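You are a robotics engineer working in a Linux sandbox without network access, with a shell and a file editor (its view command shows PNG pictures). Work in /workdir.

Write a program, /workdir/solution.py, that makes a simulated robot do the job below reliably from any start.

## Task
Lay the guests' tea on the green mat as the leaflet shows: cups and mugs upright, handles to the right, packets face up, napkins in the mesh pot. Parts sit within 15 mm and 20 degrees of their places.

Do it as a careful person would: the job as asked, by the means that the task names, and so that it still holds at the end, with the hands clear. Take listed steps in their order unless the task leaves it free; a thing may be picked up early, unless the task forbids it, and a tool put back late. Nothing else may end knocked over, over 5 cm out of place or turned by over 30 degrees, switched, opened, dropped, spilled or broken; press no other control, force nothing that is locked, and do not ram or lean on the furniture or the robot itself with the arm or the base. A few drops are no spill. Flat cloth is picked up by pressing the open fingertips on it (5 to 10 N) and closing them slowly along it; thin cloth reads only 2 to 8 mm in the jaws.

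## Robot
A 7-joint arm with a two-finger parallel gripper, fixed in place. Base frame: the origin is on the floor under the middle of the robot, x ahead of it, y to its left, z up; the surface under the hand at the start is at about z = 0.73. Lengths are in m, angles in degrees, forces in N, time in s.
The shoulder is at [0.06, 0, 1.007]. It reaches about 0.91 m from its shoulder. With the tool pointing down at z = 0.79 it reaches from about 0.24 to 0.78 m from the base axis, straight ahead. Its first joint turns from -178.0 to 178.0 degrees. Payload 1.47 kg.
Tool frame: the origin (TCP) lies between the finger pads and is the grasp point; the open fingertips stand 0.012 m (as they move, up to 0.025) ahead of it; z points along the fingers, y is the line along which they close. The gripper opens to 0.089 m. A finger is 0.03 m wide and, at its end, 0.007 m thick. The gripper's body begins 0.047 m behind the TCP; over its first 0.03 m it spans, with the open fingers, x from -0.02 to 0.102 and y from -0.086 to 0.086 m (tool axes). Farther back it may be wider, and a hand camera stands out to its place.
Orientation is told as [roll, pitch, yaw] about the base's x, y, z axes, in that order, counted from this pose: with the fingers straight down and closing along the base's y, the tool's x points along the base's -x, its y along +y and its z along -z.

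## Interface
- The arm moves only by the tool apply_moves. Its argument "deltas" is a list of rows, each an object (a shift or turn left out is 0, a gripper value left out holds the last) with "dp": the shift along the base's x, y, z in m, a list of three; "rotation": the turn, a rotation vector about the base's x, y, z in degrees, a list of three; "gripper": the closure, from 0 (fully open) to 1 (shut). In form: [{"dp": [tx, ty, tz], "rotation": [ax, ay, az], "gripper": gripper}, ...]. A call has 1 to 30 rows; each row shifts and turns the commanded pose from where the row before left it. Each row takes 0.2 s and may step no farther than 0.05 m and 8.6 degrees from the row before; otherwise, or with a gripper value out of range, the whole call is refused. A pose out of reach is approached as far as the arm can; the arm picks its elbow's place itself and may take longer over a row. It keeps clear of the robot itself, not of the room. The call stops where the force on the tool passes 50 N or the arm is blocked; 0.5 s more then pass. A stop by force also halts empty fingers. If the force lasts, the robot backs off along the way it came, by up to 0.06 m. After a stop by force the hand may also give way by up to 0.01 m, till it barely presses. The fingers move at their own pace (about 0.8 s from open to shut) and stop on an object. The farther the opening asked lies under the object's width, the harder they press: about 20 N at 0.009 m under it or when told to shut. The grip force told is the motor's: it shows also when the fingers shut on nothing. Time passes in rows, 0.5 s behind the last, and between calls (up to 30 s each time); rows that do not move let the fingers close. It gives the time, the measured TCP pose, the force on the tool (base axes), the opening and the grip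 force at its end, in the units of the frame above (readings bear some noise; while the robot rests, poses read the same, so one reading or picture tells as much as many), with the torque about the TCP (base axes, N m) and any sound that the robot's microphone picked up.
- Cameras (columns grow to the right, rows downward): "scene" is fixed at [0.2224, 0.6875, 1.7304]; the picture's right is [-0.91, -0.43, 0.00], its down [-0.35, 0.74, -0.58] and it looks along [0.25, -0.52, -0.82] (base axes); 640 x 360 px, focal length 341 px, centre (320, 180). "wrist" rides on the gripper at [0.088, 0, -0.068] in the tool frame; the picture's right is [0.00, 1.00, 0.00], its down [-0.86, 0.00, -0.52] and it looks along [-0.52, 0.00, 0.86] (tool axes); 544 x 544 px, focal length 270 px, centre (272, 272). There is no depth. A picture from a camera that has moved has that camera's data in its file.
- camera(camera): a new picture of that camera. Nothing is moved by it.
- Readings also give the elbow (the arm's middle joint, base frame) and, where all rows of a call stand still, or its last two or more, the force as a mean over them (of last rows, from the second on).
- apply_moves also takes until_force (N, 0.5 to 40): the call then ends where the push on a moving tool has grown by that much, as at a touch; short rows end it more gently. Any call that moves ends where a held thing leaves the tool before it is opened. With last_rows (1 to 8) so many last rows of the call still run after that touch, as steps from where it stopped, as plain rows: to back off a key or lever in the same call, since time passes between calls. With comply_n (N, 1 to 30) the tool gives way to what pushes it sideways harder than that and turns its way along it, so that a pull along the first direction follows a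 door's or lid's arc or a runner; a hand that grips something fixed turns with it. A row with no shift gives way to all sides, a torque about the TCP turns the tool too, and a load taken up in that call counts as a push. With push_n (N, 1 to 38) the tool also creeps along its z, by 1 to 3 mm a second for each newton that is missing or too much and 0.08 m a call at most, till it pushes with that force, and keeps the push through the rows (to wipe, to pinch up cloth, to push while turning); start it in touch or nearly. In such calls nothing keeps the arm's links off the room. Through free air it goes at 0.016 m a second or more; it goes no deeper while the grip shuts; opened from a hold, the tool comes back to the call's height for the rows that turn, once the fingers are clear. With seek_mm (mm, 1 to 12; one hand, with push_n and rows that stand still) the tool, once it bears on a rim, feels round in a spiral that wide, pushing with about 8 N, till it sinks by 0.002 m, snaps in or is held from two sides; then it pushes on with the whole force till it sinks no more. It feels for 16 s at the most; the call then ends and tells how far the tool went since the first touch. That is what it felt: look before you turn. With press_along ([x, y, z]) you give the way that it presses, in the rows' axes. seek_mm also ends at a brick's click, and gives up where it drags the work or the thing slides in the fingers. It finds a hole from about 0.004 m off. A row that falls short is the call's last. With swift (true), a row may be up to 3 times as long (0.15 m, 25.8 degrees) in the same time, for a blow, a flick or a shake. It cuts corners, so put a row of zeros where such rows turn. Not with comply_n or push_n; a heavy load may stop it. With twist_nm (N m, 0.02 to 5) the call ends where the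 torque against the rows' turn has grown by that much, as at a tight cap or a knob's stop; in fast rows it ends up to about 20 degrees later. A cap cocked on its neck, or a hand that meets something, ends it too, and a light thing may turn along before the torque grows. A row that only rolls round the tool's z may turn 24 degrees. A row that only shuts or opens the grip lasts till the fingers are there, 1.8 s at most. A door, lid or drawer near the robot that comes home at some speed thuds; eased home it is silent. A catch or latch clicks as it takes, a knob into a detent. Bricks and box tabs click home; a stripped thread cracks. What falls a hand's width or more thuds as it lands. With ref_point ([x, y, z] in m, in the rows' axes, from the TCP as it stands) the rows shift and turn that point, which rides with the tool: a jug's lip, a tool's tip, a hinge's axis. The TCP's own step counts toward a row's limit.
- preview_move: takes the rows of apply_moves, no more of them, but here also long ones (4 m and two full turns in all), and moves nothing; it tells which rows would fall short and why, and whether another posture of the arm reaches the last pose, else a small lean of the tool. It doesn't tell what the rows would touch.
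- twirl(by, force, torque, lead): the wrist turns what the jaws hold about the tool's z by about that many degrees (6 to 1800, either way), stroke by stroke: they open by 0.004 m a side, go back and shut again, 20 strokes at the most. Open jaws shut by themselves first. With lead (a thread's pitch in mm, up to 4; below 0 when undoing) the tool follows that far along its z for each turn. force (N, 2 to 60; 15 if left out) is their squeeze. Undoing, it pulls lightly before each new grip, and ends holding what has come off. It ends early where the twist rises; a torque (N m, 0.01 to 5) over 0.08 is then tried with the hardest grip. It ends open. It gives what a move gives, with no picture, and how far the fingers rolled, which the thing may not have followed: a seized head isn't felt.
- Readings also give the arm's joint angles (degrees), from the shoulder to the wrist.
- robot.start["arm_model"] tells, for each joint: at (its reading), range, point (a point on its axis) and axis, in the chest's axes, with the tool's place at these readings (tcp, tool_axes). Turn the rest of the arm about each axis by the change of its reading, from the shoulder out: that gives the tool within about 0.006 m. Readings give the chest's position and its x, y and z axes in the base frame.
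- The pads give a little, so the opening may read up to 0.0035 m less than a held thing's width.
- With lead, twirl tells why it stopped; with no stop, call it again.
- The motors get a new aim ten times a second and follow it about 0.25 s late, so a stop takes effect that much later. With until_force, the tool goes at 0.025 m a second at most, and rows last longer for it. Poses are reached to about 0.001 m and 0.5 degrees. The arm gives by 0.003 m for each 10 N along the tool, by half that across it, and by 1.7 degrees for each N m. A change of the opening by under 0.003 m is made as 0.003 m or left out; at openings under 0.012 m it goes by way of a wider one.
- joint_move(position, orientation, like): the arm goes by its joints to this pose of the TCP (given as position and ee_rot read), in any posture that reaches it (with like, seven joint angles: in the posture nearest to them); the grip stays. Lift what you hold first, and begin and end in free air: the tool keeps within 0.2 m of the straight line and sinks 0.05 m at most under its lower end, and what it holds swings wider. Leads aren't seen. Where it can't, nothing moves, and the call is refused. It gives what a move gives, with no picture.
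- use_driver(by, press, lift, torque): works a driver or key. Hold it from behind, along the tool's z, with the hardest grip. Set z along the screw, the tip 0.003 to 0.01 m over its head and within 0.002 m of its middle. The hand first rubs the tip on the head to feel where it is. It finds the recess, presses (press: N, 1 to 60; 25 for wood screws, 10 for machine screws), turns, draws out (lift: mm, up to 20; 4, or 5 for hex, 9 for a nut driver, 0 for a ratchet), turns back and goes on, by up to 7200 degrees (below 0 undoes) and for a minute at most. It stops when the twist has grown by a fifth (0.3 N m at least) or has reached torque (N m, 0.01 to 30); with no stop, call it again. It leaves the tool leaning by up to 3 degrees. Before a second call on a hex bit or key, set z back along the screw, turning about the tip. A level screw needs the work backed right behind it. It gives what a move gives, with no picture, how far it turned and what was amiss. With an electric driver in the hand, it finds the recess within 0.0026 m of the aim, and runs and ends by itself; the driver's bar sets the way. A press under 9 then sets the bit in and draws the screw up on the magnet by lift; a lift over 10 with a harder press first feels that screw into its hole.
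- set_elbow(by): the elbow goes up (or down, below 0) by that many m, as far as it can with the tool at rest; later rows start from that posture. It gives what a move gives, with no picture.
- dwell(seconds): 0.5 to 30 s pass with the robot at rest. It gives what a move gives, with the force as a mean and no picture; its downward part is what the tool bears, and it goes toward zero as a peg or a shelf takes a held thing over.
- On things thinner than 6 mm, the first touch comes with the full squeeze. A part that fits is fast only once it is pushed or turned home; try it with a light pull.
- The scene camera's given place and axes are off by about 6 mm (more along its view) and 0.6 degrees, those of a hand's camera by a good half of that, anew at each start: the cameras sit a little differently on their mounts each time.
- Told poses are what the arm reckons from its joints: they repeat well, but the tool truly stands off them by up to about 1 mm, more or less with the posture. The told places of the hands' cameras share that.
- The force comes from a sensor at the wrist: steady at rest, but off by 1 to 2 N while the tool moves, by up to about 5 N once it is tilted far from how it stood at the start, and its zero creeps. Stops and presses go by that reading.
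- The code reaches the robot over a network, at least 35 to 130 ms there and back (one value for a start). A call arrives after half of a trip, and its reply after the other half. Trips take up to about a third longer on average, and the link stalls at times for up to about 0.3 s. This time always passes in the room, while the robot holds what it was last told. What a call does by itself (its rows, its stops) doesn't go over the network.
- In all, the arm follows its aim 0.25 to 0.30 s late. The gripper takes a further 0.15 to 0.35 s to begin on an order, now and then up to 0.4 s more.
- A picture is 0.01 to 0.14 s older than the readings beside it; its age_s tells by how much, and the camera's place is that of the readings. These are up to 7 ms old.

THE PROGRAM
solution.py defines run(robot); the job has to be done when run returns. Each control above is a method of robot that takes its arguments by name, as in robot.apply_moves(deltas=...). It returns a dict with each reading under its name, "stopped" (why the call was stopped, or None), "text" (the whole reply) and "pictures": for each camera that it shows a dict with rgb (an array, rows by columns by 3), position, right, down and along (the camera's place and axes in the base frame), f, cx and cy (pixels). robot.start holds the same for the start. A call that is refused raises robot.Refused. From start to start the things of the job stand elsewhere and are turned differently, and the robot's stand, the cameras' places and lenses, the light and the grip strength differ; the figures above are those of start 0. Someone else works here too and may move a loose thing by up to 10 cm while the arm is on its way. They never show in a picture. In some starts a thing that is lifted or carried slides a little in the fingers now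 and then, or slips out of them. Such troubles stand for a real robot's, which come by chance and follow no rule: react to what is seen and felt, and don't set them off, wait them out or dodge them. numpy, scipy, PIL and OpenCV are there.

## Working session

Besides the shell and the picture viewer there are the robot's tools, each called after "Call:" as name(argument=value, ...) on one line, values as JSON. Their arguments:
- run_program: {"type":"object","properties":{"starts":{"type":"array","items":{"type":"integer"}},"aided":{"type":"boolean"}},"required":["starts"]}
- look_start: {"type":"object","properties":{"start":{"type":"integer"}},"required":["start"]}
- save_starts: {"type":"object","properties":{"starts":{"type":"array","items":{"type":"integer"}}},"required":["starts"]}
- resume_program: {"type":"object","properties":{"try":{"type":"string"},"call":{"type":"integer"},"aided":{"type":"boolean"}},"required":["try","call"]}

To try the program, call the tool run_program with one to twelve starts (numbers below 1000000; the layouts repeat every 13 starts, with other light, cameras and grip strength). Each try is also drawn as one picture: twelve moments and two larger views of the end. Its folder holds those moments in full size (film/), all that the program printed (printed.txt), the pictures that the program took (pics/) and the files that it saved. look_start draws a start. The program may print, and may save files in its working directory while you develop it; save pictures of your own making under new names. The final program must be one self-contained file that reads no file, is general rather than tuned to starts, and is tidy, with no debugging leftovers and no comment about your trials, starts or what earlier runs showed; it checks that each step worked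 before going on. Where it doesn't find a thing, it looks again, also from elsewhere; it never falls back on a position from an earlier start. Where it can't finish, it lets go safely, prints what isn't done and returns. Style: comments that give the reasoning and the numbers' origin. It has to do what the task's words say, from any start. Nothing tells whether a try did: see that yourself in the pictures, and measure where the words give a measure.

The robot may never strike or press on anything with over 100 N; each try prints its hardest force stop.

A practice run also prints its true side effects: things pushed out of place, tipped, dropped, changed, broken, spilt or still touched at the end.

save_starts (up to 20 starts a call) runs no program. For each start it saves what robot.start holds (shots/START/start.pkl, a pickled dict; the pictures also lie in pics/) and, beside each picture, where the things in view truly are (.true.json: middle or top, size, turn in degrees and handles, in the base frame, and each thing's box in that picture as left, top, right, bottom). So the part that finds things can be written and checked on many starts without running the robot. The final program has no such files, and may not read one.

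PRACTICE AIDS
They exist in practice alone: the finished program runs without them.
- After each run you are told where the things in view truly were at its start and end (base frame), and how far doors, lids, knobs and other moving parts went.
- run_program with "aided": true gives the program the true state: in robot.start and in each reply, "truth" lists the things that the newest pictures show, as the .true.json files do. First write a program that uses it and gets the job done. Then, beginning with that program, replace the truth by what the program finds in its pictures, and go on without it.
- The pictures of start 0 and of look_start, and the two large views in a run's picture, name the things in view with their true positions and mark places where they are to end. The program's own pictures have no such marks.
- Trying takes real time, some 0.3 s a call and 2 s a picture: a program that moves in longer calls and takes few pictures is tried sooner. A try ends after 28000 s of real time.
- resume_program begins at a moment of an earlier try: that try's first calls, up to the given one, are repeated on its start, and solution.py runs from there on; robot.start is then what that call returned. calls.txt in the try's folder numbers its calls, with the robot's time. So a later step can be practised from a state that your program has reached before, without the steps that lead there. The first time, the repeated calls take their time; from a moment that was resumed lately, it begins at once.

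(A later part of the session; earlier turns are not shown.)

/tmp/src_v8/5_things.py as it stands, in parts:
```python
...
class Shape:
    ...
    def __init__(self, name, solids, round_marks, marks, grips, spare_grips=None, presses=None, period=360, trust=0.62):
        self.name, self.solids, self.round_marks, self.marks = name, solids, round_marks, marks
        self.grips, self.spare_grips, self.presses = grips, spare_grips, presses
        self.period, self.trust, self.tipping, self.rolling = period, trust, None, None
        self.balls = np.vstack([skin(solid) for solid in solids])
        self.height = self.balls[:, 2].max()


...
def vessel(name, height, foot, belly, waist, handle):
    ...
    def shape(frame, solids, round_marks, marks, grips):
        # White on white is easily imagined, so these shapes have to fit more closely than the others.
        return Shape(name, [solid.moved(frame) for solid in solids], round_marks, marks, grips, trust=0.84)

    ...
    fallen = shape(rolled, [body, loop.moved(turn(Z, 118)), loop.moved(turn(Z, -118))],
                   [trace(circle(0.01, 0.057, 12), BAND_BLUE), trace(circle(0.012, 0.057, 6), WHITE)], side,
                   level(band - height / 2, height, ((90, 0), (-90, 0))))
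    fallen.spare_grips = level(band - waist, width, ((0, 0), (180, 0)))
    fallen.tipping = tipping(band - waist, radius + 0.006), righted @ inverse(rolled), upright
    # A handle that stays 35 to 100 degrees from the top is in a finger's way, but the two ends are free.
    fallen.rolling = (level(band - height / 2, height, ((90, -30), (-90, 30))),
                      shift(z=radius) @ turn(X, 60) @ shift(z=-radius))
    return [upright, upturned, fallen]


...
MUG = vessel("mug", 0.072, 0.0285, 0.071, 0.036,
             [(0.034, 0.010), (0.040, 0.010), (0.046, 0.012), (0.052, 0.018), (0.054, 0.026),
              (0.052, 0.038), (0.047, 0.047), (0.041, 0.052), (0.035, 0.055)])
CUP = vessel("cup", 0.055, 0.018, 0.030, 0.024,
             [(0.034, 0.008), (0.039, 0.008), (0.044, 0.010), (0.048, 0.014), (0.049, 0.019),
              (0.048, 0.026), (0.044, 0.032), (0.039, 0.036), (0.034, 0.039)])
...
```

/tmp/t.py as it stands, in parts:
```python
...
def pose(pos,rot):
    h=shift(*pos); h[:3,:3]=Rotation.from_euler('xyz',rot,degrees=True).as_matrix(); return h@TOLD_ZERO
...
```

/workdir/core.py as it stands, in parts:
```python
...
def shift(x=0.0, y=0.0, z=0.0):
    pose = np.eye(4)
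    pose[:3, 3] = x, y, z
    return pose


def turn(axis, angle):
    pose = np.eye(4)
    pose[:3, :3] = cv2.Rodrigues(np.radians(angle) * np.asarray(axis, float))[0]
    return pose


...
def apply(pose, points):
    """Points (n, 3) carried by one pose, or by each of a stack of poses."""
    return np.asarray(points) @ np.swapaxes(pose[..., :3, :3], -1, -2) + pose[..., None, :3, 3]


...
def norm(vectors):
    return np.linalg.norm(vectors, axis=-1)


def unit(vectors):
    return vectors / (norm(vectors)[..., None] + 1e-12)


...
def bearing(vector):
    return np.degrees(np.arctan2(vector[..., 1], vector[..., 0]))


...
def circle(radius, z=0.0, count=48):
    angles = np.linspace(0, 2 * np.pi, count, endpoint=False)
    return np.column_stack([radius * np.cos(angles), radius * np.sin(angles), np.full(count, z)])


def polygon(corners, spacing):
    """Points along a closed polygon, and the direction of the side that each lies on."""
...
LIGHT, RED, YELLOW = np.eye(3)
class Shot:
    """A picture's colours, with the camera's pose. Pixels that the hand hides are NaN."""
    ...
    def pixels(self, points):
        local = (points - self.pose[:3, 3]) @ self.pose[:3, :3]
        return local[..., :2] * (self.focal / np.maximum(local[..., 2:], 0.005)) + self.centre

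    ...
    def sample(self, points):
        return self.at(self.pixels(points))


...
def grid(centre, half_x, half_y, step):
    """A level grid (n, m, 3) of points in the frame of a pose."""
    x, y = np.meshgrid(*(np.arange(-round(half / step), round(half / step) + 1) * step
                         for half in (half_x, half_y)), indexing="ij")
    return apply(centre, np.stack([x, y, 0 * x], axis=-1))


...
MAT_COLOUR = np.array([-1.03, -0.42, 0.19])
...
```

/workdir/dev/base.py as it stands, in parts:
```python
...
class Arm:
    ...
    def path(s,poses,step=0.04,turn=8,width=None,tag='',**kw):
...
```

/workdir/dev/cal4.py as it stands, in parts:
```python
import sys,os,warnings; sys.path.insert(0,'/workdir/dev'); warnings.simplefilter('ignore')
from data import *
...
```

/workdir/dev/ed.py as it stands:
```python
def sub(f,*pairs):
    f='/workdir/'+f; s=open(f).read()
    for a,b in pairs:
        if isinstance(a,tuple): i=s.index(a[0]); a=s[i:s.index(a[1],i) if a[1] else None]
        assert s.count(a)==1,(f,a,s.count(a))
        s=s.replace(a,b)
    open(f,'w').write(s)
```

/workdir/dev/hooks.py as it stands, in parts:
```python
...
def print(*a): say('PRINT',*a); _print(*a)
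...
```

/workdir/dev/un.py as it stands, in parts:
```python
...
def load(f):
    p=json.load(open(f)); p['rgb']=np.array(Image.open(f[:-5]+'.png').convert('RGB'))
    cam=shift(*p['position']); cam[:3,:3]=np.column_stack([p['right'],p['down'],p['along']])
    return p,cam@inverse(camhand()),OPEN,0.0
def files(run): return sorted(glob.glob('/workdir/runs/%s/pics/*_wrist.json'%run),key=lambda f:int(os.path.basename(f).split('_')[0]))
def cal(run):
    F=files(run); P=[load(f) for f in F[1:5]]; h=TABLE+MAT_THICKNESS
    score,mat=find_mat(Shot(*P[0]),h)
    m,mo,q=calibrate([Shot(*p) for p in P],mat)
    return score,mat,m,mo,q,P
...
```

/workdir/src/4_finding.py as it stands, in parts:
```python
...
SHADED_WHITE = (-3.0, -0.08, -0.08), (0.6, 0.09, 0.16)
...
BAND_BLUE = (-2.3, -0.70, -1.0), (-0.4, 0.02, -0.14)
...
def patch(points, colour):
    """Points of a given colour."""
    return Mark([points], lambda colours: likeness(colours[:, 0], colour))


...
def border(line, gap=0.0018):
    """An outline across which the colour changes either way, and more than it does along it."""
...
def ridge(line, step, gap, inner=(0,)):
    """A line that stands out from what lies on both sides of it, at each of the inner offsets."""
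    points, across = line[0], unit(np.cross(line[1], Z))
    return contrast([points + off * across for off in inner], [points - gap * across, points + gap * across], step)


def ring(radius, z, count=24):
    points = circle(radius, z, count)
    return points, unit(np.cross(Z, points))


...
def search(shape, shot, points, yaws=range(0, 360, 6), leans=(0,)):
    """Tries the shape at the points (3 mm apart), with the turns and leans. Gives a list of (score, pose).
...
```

View /workdir/view/s.png

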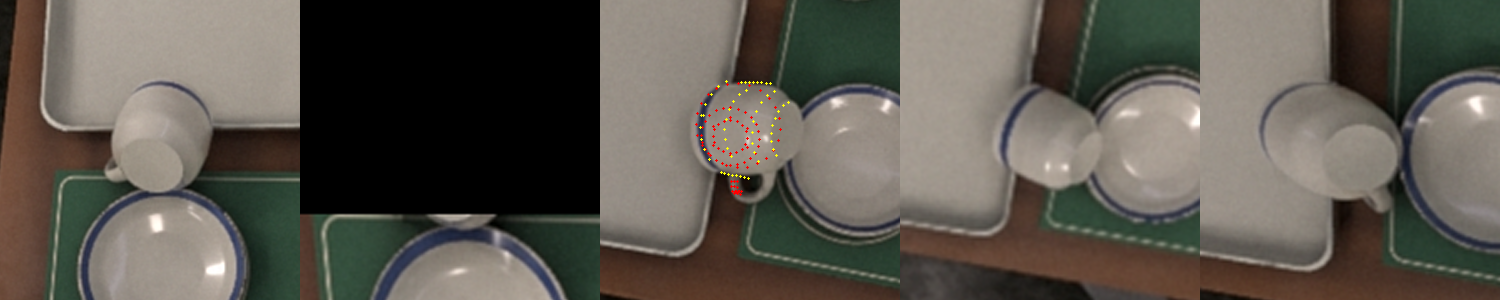

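```bash
cd /workdir && cp /tmp/src_v8/4_finding.py /tmp/src_v8/7_planning.py src/ && cat > /tmp/e.py <<'EOF'
import sys; sys.path.insert(0,'/workdir/dev')
from ed import sub
sub('src/5_things.py',
 ('''        self.period, self.trust, self.tipping, self.rolling = period, trust, None, None
''','''        self.period, self.trust, self.tipping, self.rolling, self.propped = period, trust, None, None, []
'''),
 ('''    return [upright, upturned, fallen]
''','''
    def propped(lean):
        """Resting on the edge of something, with its axis that far from upside down."""
        profile = (radius, 0), (radius, belly), (0.6 * radius + 0.4 * foot, 0.35 * belly + 0.65 * height), (foot, height)
        wall = np.vstack([circle(*level, 20) for level in profile])
        frame = turn(Y, lean) @ shift(z=-height / 2)
        frame = shift(z=-apply(frame, wall)[:, 2].min()) @ frame
        wall = apply(frame, wall)
        outline = polygon(wall[cv2.convexHull(np.float32(wall[:, :2]), returnPoints=False).ravel()], 0.008)

        def line(size, depth, which=slice(None)):
            points, tangents = ring(size, depth)
            return apply(frame, points[which]), tangents[which] @ frame[:3, :3].T

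        stripe = line(radius, band, slice(8, 17))
        marks = [patch(outline[0] * (0.5, 0.5, 1), SHADED_WHITE), border(outline, 0.0022)]
        if abs(lean - 90) < 65:
            marks = [patch(stripe[0], BAND_BLUE), ridge(stripe, -0.3 * YELLOW, 0.0065)] + marks
        if lean < 65:
            marks.append(border(line(foot, height)))
        if lean > 115:
            marks.append(ridge(line(0.027, 0), 0.15 * LIGHT, 0.004))
        return shape(frame, [body], [patch(circle(0.008, 0.05, 6), SHADED_WHITE)], marks, None)

    upright.propped = [propped(lean) for lean in range(10, 180, 10) if lean != 90]
    return [upright, upturned, fallen]
'''))
EOF
python3 /tmp/e.py && ./build.sh && cat > dev/lean.py <<'EOF'
"""lean.py RUN name x y idx...: propped finds near a point in unaided pictures"""
import sys,time,warnings; sys.path.insert(0,'/workdir/dev'); warnings.simplefilter('ignore')
from un import *
np.set_printoptions(precision=3,suppress=True)
run=sys.argv[1]; shapes={'cup':CUP,'mug':MUG}[sys.argv[2]][0].propped; c=np.array([float(sys.argv[3]),float(sys.argv[4]),.73])
LE=[l for l in range(10,180,10) if l!=90]
score,g,mat,e,q,P=cal(run); tint=np.nanmedian([Shot(*p,e).sample(grid(mat,.14,.19,.005)) for p in P],axis=(0,1,2))-MAT_COLOUR
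F=files(run); ims=[]
for k in map(int,sys.argv[5:]):
    p=load(F[k]); sh=Shot(*p,e,tint); pts=grid(shift(*c),.13,.13,.003).reshape(-1,3); t=time.time()
    f=sorted([(s,i,po) for i,S in enumerate(shapes) for s,po in search(S,sh,pts)],key=lambda f:-f[0])
    near=[x for x in f if norm(x[2][:2,3]-c[:2])<.025]; far=[x for x in f if norm(x[2][:2,3]-c[:2])>=.025]
    eye=sh.pose[:3,3]-c
    print(k,'slope %.0f d %.2f'%(np.degrees(np.arccos(unit(eye)[2])),norm(eye)),' '.join('%.2f L%d (%.0f %.0f) y%.0f|'%(s,LE[i],*1000*(po[:2,3]-c[:2]),bearing(po[:,0])) for s,i,po in near[:2]+far[:3]),'%.0fs'%(time.time()-t))
    px=sh.pixels(c+.03*Z); r=.08/norm(c-sh.pose[:3,3])*270; M=np.array([[150/r,0,150-px[0]*150/r],[0,150/r,150-px[1]*150/r]])
    o=cv2.warpAffine(p[0]['rgb'],M,(300,300),flags=cv2.INTER_CUBIC)
    for (s,i,po),col in zip(near,((255,0,0),)):
        for m in shapes[i].marks[1:]:
            for u in sh.pixels(apply(po,m.probes[:2].mean(0)))@M[:,:2].T+M[:,2]: cv2.circle(o,tuple(u.round().astype(int).tolist()),1,col,-1)
    ims.append(o)
Image.fromarray(np.hstack(ims)).save('/workdir/view/s.png')
EOF
python3 dev/lean.py 037_start121 cup .353 .347 66 68 69 70 71
```

```text
2062 solution.py
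66 slope 22 d 0.33 0.80 L20 (-3 9) y70| 0.80 L10 (-3 12) y66| 0.90 L70 (-2 -90) y58| 0.86 L70 (18 -70) y-149| 0.85 L70 (20 -82) y159| 8s
68 slope 17 d 0.37 0.85 L60 (-0 2) y-86| 0.84 L70 (0 3) y-81| 0.86 L70 (-9 -84) y77| 0.86 L80 (-6 -87) y85| 0.81 L80 (10 -63) y-158| 7s
69 slope 16 d 0.53 0.86 L10 (-8 -5) y-121| 0.86 L60 (1 0) y-99| 0.79 L20 (39 -72) y-23| 0.78 L20 (-15 -54) y-145| 0.78 L80 (8 -86) y84| 6s
70 slope 31 d 0.43 0.82 L20 (-12 -15) y-53| 0.82 L20 (1 6) y-8| 0.82 L80 (-14 -84) y-9| 0.82 L80 (15 -75) y-142| 0.82 L70 (16 -78) y-155| 7s
71 slope 30 d 0.39 0.89 L60 (3 -1) y-92| 0.88 L50 (3 -3) y-95| 0.84 L20 (-130 98) y-50| 0.83 L80 (23 -64) y147| 0.82 L100 (23 -71) y127| 8s
```

View /workdir/view/s.png

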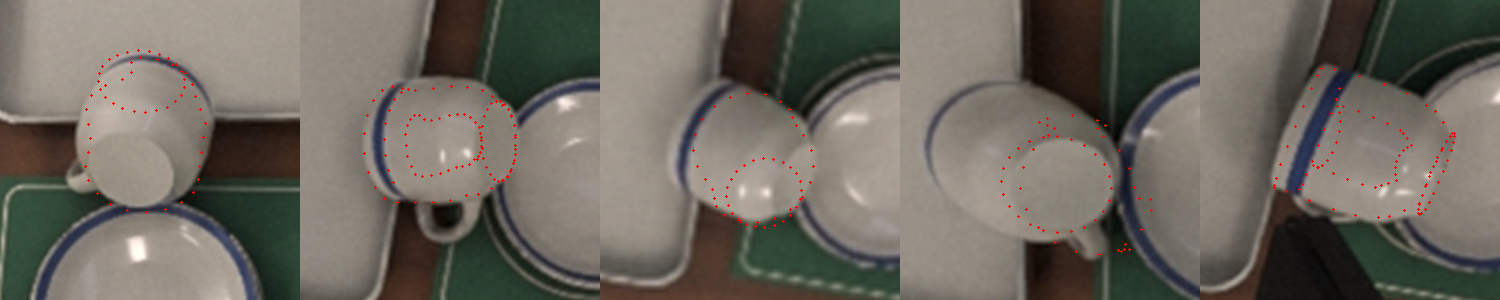

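```bash
cd /workdir && md5sum solution.py /tmp/final_b.py && diff -r src /tmp/src_v8; ls; ls dev; wc -l src/*
```

```text
666ce475d9dc063f22bded9b098cce17  solution.py
de825fdfd148609e678f63ccdc355cbb  /tmp/final_b.py
diff -r src/5_things.py /tmp/src_v8/5_things.py
42c42
<         self.period, self.trust, self.tipping, self.rolling, self.propped = period, trust, None, None, []
---
>         self.period, self.trust, self.tipping, self.rolling = period, trust, None, None
299,323d298
< 
<     def propped(lean):
<         """Resting on the edge of something, with its axis that far from upside down."""
<         profile = (radius, 0), (radius, belly), (0.6 * radius + 0.4 * foot, 0.35 * belly + 0.65 * height), (foot, height)
<         wall = np.vstack([circle(*level, 20) for level in profile])
<         frame = turn(Y, lean) @ shift(z=-height / 2)
<         frame = shift(z=-apply(frame, wall)[:, 2].min()) @ frame
<         wall = apply(frame, wall)
<         outline = polygon(wall[cv2.convexHull(np.float32(wall[:, :2]), returnPoints=False).ravel()], 0.008)
< 
<         def line(size, depth, which=slice(None)):
<             points, tangents = ring(size, depth)
<             return apply(frame, points[which]), tangents[which] @ frame[:3, :3].T
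< 
<         stripe = line(radius, band, slice(8, 17))
<         marks = [patch(outline[0] * (0.5, 0.5, 1), SHADED_WHITE), border(outline, 0.0022)]
<         if abs(lean - 90) < 65:
<             marks = [patch(stripe[0], BAND_BLUE), ridge(stripe, -0.3 * YELLOW, 0.0065)] + marks
<         if lean < 65:
<             marks.append(border(line(foot, height)))
<         if lean > 115:
<             marks.append(ridge(line(0.027, 0), 0.15 * LIGHT, 0.004))
<         return shape(frame, [body], [patch(circle(0.008, 0.05, 6), SHADED_WHITE)], marks, None)
< 
<     upright.propped = [propped(lean) for lean in range(10, 180, 10) if lean != 90]
__pycache__
build.sh
core.py
dev
mont.py
pics
runs
shots
solution.py
src
start0
view
all.sh
base.py
cal3.py
cal4.py
cal_old.txt
calset.py
chk.py
cover.py
crop.py
data.py
drop.py
e1.py
e2.py
e3.py
e4.py
e5.py
e6.py
e7.py
ed.py
g.py
hooks.py
l.sh
lean.py
m.py
m2.py
mock.py
res.py
show.py
t0.py
t1.py
t10.py
t11.py
t12.py
t13.py
t14.py
t15.py
t16.py
t17.py
t18.py
t2.py
t3.py
t4.py
t5.py
t6.py
t7.py
t8.py
t9.py
un.py
ushow.py
vis0.py
why.py
wrap.py
   151 src/1_geometry.py
   221 src/2_arm.py
   143 src/3_pictures.py
   141 src/4_finding.py
   423 src/5_things.py
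   135 src/6_room.py
   352 src/7_planning.py
   496 src/8_job.py
  2062 total
```

```bash
cd /workdir && mkdir -p /tmp/src_exp && cp src/*.py /tmp/src_exp/ && cp /tmp/src_v8/*.py src/ && ./build.sh && md5sum solution.py && cat src/8_job.py
```

```text
2037 solution.py
de825fdfd148609e678f63ccdc355cbb  solution.py

# ---------------------------------------------------------------------------- the job

TABLE = 0.73                        # as the interface tells it; the calibration checks it
# Places in the mat's frame whose pictures cover the table within reach, and a second such round.
ROUNDS = ([(0, -0.36), (0.3, -0.36), (0.28, 0), (0.3, 0.4), (0, 0.4)],
          [(0, 0.65), (0.25, 0.6), (0.15, 0.25), (-0.05, 0), (0.15, -0.25), (0.1, -0.5)])


class Job:
    def __init__(self, robot):
        self.robot, self.arm = robot, Arm(robot)
        self.errors, self.tint = np.zeros(8), 0.0
        self.room = self.planner = self.home = None
        self.held = None            # (part, grips, hand pose in its frame) while the jaws hold it

    # ---- the first look round

    def picture(self):
        arm = self.arm
        return self.robot.camera(camera="wrist")["pictures"]["wrist"], arm.pose, arm.width, arm.joints[6]

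    def shoot(self):
        return Shot(*self.picture(), self.errors, self.tint)

    def set_up(self):
        """Finds the mat and calibrates the hand camera on it. Returns a picture of it."""
        arm, height = self.arm, TABLE + MAT_THICKNESS
        # Nothing on the table is higher than the leaflet's 0.27 m.
        arm.go(shift(z=max(0, height + 0.35 - arm.pose[2, 3])) @ arm.pose)
        # If it is not where the scene camera suggests, the hand camera looks all round.
        _, suggested = find_mat(Shot(self.robot.start["pictures"]["scene"]), height)
        for guess in [suggested] + [turn(Z, yaw) @ shift(0.48, 0, height) for yaw in (0, 45, 90, -45, -90)]:
            if not arm.kinematics.solve(viewing(guess[:3, 3], bearing(guess[:, 0]), 0, 0.4)[None])[1][0]:
                continue
            arm.change_posture(viewing(guess[:3, 3], bearing(guess[:, 0]), 0, 0.4))
            pictures = [self.picture()]
            score, mat = find_mat(Shot(*pictures[0]), height)
            if score < 0.55:
                continue
            # Views from opposite sides tell an error of the camera's mounting from one of the mat's place.
            for yaw, slope in ((80, -25), (0, 0), (-80, 25)):
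                arm.go(viewing((mat @ shift(-0.02))[:3, 3], bearing(mat[:, 0]) + yaw, slope, 0.27))
                pictures.append(self.picture())
            arm.go(shift(z=height + 0.32 - arm.aim[2, 3]) @ arm.aim)
            told, free = (calibrate([Shot(*picture) for picture in pictures], mat, levelled=levelled)
                          for levelled in (True, False))
            # The pictures tell the height only to 5 mm, so the told one holds unless another fits clearly better.
            mat, errors, quality = free if free[2] > told[2] + 0.08 else told
            if quality > 0.5:
                colours = [Shot(*picture, errors).sample(grid(mat, 0.14, 0.19, 0.005)) for picture in pictures]
                self.errors, self.tint = errors, np.nanmedian(colours, axis=(0, 1, 2)) - MAT_COLOUR
                self.room, self.home = Room(mat), viewing(mat[:3, 3], bearing(mat[:, 0]), 0, 0.4)
                self.planner = Planner(arm, self.room)
                return Shot(*pictures[0], self.errors, self.tint)
        raise Mishap("the mat was not found")

    def sweep(self, places):
        """Pictures of the places (in the mat's frame) from above everything on the table."""
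        shots = []
        for place in places:
            point = (self.room.mat @ shift(*place))[:3, 3]
            yaw, slopes = bearing(point - self.arm.kinematics.shoulder), np.arange(0, 41, 10)
            hands = np.array([viewing(point, yaw, slope, 0.4 / np.cos(np.radians(slope))) for slope in slopes])
            if self.reach(hands[cheapest(slopes / 30 + self.planner.strain(hands, OPEN), 5)]):
                shots.append(self.shoot())
        return shots

    def survey(self):
        """Finds the leaflet, the wall, the bare table and the parts."""
        shots = [self.set_up()]
        for places in ROUNDS:
            shots += self.sweep(places)
            if self.map_room(shots):
                return
        raise Mishap("the leaflet was not found, so no way is known to be free")

    def map_room(self, shots):
        room = self.room
        points, yaws = room.cells.reshape(-1, 3), bearing(room.mat[:, 0]) + np.arange(-45, 46, 1.5)
        finds = [find for shot in shots for find in search(LEAFLET, shot, points, yaws)]
        score, pose = max(finds, key=lambda find: find[0], default=(0, None))
        if score < LEAFLET.trust:
            return False
        room.fixtures += [solid.moved(pose) for solid in LEAFLET.solids]
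        for shot in shots:
            room.note(shot)
        room.add_wall()
        self.assign(room.parts, shots)
        # Of two alike, the one nearer to the mat is taken first.
        for first, second in zip(room.parts, room.parts[1:]):
            twins = first.name == second.name and not second.lost
            if twins and apart(second.pose, room.mat) < apart(first.pose, room.mat):
                first.shape, first.pose, second.shape, second.pose = second.shape, second.pose, first.shape, first.pose
        # Now that the parts are known, they can be told from what else lies on the table.
        room.votes[:] = 0
        for shot in shots:
            room.note(shot)
        return True

    def assign(self, parts, shots):
        """Gives the lost parts the best finds, anywhere on the table, that are not some other part."""
        room = self.room
        points = room.cells[ndimage.binary_dilation(room.top, iterations=3)]
        points = points[norm(points - self.arm.kinematics.shoulder) < 1.0]
        kinds = {part.name: part for part in parts}
        finds = [find for part in kinds.values() for shot in shots for find in self.finds(part, shot, points)]
        for _, shape, pose in sorted(finds, key=lambda find: -find[0]):
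            part = next((part for part in parts if part.lost and part.name == shape.name), None)
            if part and not room.clashes(part, shape, pose):
                part.shape, part.pose, part.lost = shape, pose, False

    # ---- looking at one part

    def finds(self, part, shot, points):
        """Trusted finds (score, shape, pose) of the part among the points."""
        room, eye = self.room, shot.pose[:3, 3]
        points = points[unit(eye - points)[:, 2] > 0.6]
        points = points[~room.hidden(eye, points, room.fixtures)]
        points[:, 2] = room.surface(points)
        in_base = np.zeros(len(points), bool)
        if part.base is not None and not part.base.lost:
            in_base = norm((points - part.base.pose[:3, 3])[:, :2]) < 0.027
            points[in_base, 2] = part.target()[2, 3]
        finds = []
        for shape in part.shapes:
            # The napkins stand nowhere but in the pot.
            for score, pose in search(shape, shot, points[in_base] if shape is NAPKINS[0] else points):
                # Where another part is known to be, the clearly better match counts.
                rivals = [polish(other.shape, shot, other.pose)[0] for other in room.clashes(part, shape, pose)]
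                if score > shape.trust and score > max(rivals, default=0) + 0.05:
                    finds.append((score, shape, pose))
        return finds

    def view(self, point, distance, part=None, avoid=()):
        if self.arm.width < OPEN - 0.005:
            self.arm.grip(OPEN)
        self.unwind()
        if not self.reach(self.planner.views(point, distance, part, avoid)):
            raise Mishap("no view of it can be reached")
        return self.shoot()

    def hunt(self, part):
        """Searches the whole table for a lost part, beginning where it was last seen."""
        points = apply(self.room.mat, [(*place, 0) for places in ROUNDS for place in places])
        if part.pose is not None:
            points = points[np.argsort(norm(points - part.pose[:3, 3]))]
        for point in points:
            with contextlib.suppress(Mishap):
                self.assign([part], [self.view(point, 0.33)])
                if not part.lost:
                    return
        raise Mishap("it is nowhere to be seen")

    def update(self, part, shot, span):
        """Takes the best find of the part within the span from where it was. False if there is none."""
        before = part.pose
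        finds = self.finds(part, shot, grid(shift(*before[:3, 3]), span, span, 0.003).reshape(-1, 3))
        if finds:
            _, part.shape, part.pose = max(finds, key=lambda find: find[0] - 0.3 * apart(find[2], before))
            if apart(part.pose, before) > 0.015:
                part.tried = []
        return bool(finds)

    def look(self, part):
        """Finds the part anew from right above it, or else from other sides and farther off."""
        if part.lost:
            self.hunt(part)
        room, used = self.room, []
        for distance in (0.25, 0.25, 0.3, 0.36, 0.42):
            aimed = part.pose
            shot = self.view(aimed[:3, 3] + part.shape.height / 2 * Z, distance, part, used)
            self.follow_mat(shot)
            if not self.update(part, shot, 0.55 * distance):
                used.append(shot.pose[:3, 3])
                continue
            # Its neighbours may have been pushed.
            for other in room.found():
                near = other is not part and apart(other.pose, part.pose) < 0.2
                if near and self.still_there(other, shot, 0.004) is False:
                    self.update(other, shot, 0.1)
            room.note(shot)
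            if apart(part.pose, aimed) < 0.04:
                if part.shape in SPOON and self.face_down(part, shot):
                    part.shape = FACE_DOWN
                return
        part.lost = True
        raise Mishap("it is not to be seen")

    def face_down(self, spoon, shot):
        """Whether the spoon has turned over. A doubt is settled from close by."""
        if rim_light(shot, spoon.pose) > 0.03:
            return False
        return rim_light(self.view(apply(spoon.pose, bowl_outline(0, 4)).mean(axis=0), 0.15, spoon), spoon.pose) < -0.06

    def follow_mat(self, shot):
        """If the picture does not show the mat where it was, finds it anew from high above."""
        room = self.room
        if self.shows(shot, MAT, room.mat, room.solids(), 0.004) is False:
            shots = [self.view(room.mat[:3, 3], 0.36)]
            # The things on it spoil its outline, so the place where it was is tried too.
            guesses = room.mat, find_mat(shots[0], room.mat[2, 3])[1]
            fits = [calibrate(shots, guess, corrected=True) for guess in guesses]
            mat, _, quality = max(fits, key=lambda fit: fit[2])
            if quality > 0.3 and unlikeness(mat, room.mat) > 0.003:
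                room.move_mat(mat)

    def still_there(self, part, shot, leeway):
        return self.shows(shot, part.shape, part.pose, self.room.solids(part) + part.solids()[:1], leeway)

    def shows(self, shot, shape, pose, solids, leeway):
        """Whether the marks that the solids leave in sight show the shape at the pose. None if none are in sight."""
        eye, marks = shot.pose[:3, 3], []
        for mark in shape.round_marks + shape.marks:
            points = apply(pose, mark.probes)
            hidden = self.room.hidden(eye, points + 0.008 * unit(eye - points), solids)
            plain = (np.isfinite(shot.sample(points)[..., 0]) & ~hidden).all(axis=0)
            if plain.mean() > 0.3:
                marks.append(Mark(mark.probes[:, plain], mark.test))
        if not marks:
            return None
        # The tray and the spoon rest raise a part by up to 10 mm.
        for rise in (0, 0.005, 0.01):
            score, seen = polish(shape, shot, shift(z=rise) @ pose, marks)
            if score > 0.55 and unlikeness(shift(z=-rise) @ seen, pose) < leeway:
                return True
        return False

    # ---- moving the hand

    def drive(self, path):
        stopped = self.arm.follow(path)
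        if stopped:
            raise Mishap(f"the arm stopped ({stopped})")

    def reach(self, goals):
        """Goes to the first of the goals to which there is a free way. False if there is none."""
        for goal in goals:
            path = self.planner.route(goal, self.held)
            if path is not None:
                self.drive(path)
                return True
        return False

    def travel(self, goal):
        if not self.reach([goal]):
            raise Mishap("there is no free way")

    def touch(self, goal, force):
        """Goes on in rows of 2 mm, so that a contact stays gentle. True if it met one."""
        start = self.arm.aim
        way = goal[:3, 3] - start[:3, 3]
        parts = np.linspace(0, 1, int(norm(way) / 0.002) + 2)[1:]
        return bool(self.arm.follow([shift(*part * way) @ start for part in parts], force))

    def approach(self, part, grips, hand):
        """Brings the hand over the part, and makes sure that nobody has moved it meanwhile."""
        part.tried.append(hand)
        self.arm.grip(grips.opening)
        self.travel(grips.backed(part.pose @ hand, HOVER))
        # A view from here may be poor. Once looks from above have twice found it unmoved, they count.
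        if len(part.tried) <= 2 and not self.still_there(part, self.shoot(), 0.016):
            raise Mishap("it is no longer where it was")

    def fetch(self, part, grips, hand):
        """Comes in to the part and grips it."""
        arm, goal = self.arm, part.pose @ hand
        self.approach(part, grips, hand)
        if grips.feel:
            blocked = arm.go(grips.backed(goal, 0.018), 4)
            if not blocked and self.touch(grips.backed(goal, -0.005), 2):
                # The fingertips come forward as they close.
                arm.go(grips.backed(arm.aim, 0.0007 + finger_reach(grips.width) - finger_reach(grips.opening)))
        else:
            blocked = arm.go(grips.backed(goal, 0.012), 4) or self.touch(goal, 4)
            blocked = blocked and norm((arm.pose - goal)[:3, 3]) > 0.004
        if blocked:
            arm.go(grips.backed(goal, HOVER))
            raise Mishap("the fingers met something")
        self.seize(part, grips, hand)

    def seize(self, part, grips, hand):
        # 15 mm under its width gives the full squeeze.
        self.arm.grip(max(0, grips.width - 0.015))
        if not grips.holds(self.arm.width):
            self.arm.grip(grips.opening)
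            self.arm.go(grips.backed(self.arm.aim, HOVER))
            raise Mishap("the jaws did not close on it")
        self.held = part, grips, hand

    def deliver(self, target):
        """Carries the held part till its frame is at the target, sets it down and opens a little."""
        _, grips, hand = self.held
        goal = target @ hand
        if grips.slanted:
            # A pinched saucer hangs down by about 10 degrees, and so lands 4 mm nearer to the hand.
            goal = shift(*0.004 * unit(goal[:2, 2])) @ goal
        self.travel(goal)
        if not grips.holds(self.arm.width):
            raise Mishap("it slipped out")
        if not self.arm.go(shift(z=0.012) @ goal, 3):
            self.touch(shift(z=-0.002 if grips.slanted else -0.012) @ goal, 3)
        # If it has slid in the jaws it lands early, but by no more than the pads' length.
        if (self.arm.pose - goal)[2, 3] > 0.042:
            self.arm.go(shift(z=0.02) @ self.arm.aim)
            raise Mishap("it met something on the way down")
        self.arm.grip(grips.release)
        self.held = None

    def recover(self):
        """After a mishap: puts back what the jaws still hold, and draws the hand up."""
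        arm = self.arm
        if self.held:
            part, grips, hand = self.held
            if grips.holds(arm.width):
                try:
                    self.deliver(part.pose)
                except Mishap:
                    self.touch(shift(z=self.room.table - arm.aim[2, 3]) @ arm.aim, 3)
            if self.held:
                below = arm.pose @ inverse(hand)
                part.pose = shift(*below[:2, 3], self.room.table) @ turn(Z, bearing(below[:, 0]))
            arm.grip(grips.release)
            self.held = None
            arm.go(grips.backed(arm.aim, 0.06), 6)

    def unwind(self):
        """With the upper arm upright, the first and third joint can wind up against each other."""
        arm = self.arm
        if abs(arm.joints[2]) > 60 or abs(arm.joints[4]) > 130 or arm.joints[5] < 10:
            # High over the mat there is room to undo that.
            arm.go(shift(z=max(0, (self.home - arm.aim)[2, 3])) @ arm.aim)
            arm.go(shift(*(self.home - arm.aim)[:3, 3]) @ arm.aim)
            arm.change_posture(self.home)

    # ---- moving a part

    def move(self, part, grips, targets, extra=0.0):
        """Takes the part to the best of the targets. False if there is no way to."""
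        plan = self.planner.transfer(part, grips, np.array(targets), extra) if len(targets) else None
        if plan is None:
            return False
        hand, target = plan
        self.fetch(part, grips, hand)
        self.deliver(target)
        part.pose, part.tried = target, []
        if part.shape.tipping and grips is part.shape.tipping[0]:
            _, quarter, part.shape = part.shape.tipping
            part.pose = target @ inverse(quarter)
            if part.shape.tipping:
                self.tip_again(part)
        self.drive(blend(self.arm.aim, grips.backed(self.arm.aim, 0.06)))
        return True

    def tip_again(self, part):
        """Gives a cup its second quarter turn. In between, the open jaws stay round it so that it cannot roll off."""
        grips, quarter, upright = part.shape.tipping
        part.tried.append(grips.hands[0])
        self.drive(blend(self.arm.aim, part.pose @ grips.hands[0]))
        self.seize(part, grips, grips.hands[0])
        station = part.pose @ turn(Z, 180)
        self.deliver(station @ quarter)
        part.shape, part.pose, part.tried = upright, station, []

    def park(self, part, shun=()):
        """Gets the part to where it is out of the way, and easy to take to its place. False if there is no way to."""
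        shape = part.shape
        if shape is NAPKINS[0]:
            # Out of the pot they would not keep standing.
            return False
        part.parked.append(part.pose)

        def carry(grips, outline):
            poses, costs = self.planner.free_poses(part, outline, range(0, 360, 45), True, shun)
            costs += self.planner.prospects(part, poses)
            # It should not end as it has lain before.
            for before in part.parked:
                costs += [3 * ramp(unlikeness(pose, before), 0.12, 0.04) for pose in poses]
            best = cheapest(costs, 100)
            return self.move(part, grips, poses[best], costs[best])

        # Drawing it nearer is surer than a spare grip, so it gets the first three turns.
        return (carry(shape.grips, shape.balls[:, :3]) or len(part.parked) <= 3 and self.draw_near(part)
                or shape.spare_grips and carry(shape.spare_grips, circle(norm(shape.balls[:, :2]).max(), 0, 16))
                or self.draw_near(part))

    def draw_near(self, part):
        """Presses a fingertip on a flat part that no grip reaches, and draws it toward the robot."""
        plan = part.shape.presses and self.planner.pull(part)
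        if not plan:
            return False
        arm, (hand, way) = self.arm, plan
        goal = part.pose @ hand
        self.approach(part, part.shape.presses, hand)
        if not arm.go(shift(z=0.015) @ goal, 4) and self.touch(shift(z=-0.008) @ goal, 2.5):
            # 4 N is well under what dents soft food.
            arm.drag(way, 4)
            part.pose, part.tried = shift(*(arm.pose - goal)[:2, 3]) @ part.pose, []
        self.drive(blend(arm.aim, shift(z=0.05) @ arm.aim))
        return True

    def make_room(self, part):
        """Parks the nearest of the parts that may keep the hand from the part or from its place."""
        others = self.room.movable(part)
        # One that is laid already is only taken if it is right beside the part.
        costs = [(apart(other.pose, part.pose) + 0.13 if other.laid()
                  else min(apart(other.pose, part.pose), apart(other.pose, part.place)))
                 - other.shape.height + 0.1 * len(other.parked) for other in others]
        return any(costs[index] < 0.2 and self.put_aside(others[index], (part.pose, part.place))
                   for index in cheapest(costs, 3))

    def put_aside(self, part, shun=()):
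        """Parks the part, unless a closer look shows that it is in its place after all. False if it cannot."""
        astray = not part.laid()
        self.look(part)
        if astray and part.laid():
            return True
        parked = self.park(part, shun)
        if parked:
            self.look(part)
        return parked

    def advance(self, part):
        """Makes the next move that the part needs. False if none is possible."""
        shape = part.shape
        if part.last_move():
            # Either end of the napkins may come up.
            for _ in range(1 if shape is part.shapes[0] else 2):
                if self.move(part, *part.last_move()):
                    return True
                part.pose = part.pose @ turn(Z, shape.period)
            return self.park(part)
        grips, quarter, _ = shape.tipping
        stations, costs = self.planner.stations(part)
        # Where it cannot be tipped as it lies, it is first taken to a station as it is.
        ways = [(grips, quarter), (shape.grips, np.eye(4)), (shape.spare_grips, np.eye(4))]
        if shape.rolling and len(part.tried) > 1:
            ways.insert(0, shape.rolling)
        return (any(grips and self.move(part, grips, stations @ change, costs) for grips, change in ways)
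                or self.draw_near(part))

    def lay(self, part):
        """Looks at the part and moves it, until it is seen in its place. Returns what hindered that, or None."""
        troubles, checking = [], part.laid()
        # The longest honest way takes six moves; the rest is for mishaps.
        for attempt in range(20):
            try:
                obstacle = self.room.in_the_way(part)
                if obstacle and self.put_aside(obstacle):
                    continue
                self.look(part)
                if part.within(*(PASSABLE if checking or attempt > 7 else GOOD)):
                    return None
                if self.advance(part):
                    troubles = []
                    continue
                if part.laid():
                    return None
                if not self.make_room(part):
                    raise Mishap("no grip on it can be reached")
            except Mishap as mishap:
                troubles.append(str(mishap))
                self.recover()
                if troubles[-4:] == 4 * troubles[-1:]:
                    break
        return troubles[-1] if troubles else "it would not stay in its place"

    def work(self):
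        """Lays the parts in order, then checks them all and lays again any that are off. Returns the failures."""
        self.survey()
        parts = self.room.parts
        failures, due = dict.fromkeys(parts), parts
        for _ in range(3):
            # A part that is seen pushed from its place comes before all the later ones again.
            for _ in range(2 * len(parts)):
                if due:
                    part = due[0]
                    on_nothing = part.base is not None and not part.base.laid()
                    failures[part] = f"the {part.base.name} for it is not in place" if on_nothing else self.lay(part)
                    due = [other for other in parts if other in due[1:] or not (failures[other] or other.laid())]
            # This view also leaves the hand open and clear of everything.
            shot = self.view(self.room.mat[:3, 3], 0.34)
            self.follow_mat(shot)
            due = [part for part in parts if failures[part] or not self.still_there(part, shot, 0.008)]
            if not due:
                break
        return [f"the {part.name}: {reason}" for part, reason in failures.items() if reason]


def run(robot):
    try:
        failures = Job(robot).work()
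    except Mishap as mishap:
        failures = [f"the setting was given up, since {mishap}"]
    for failure in failures:
        print("Not done:", failure)
```

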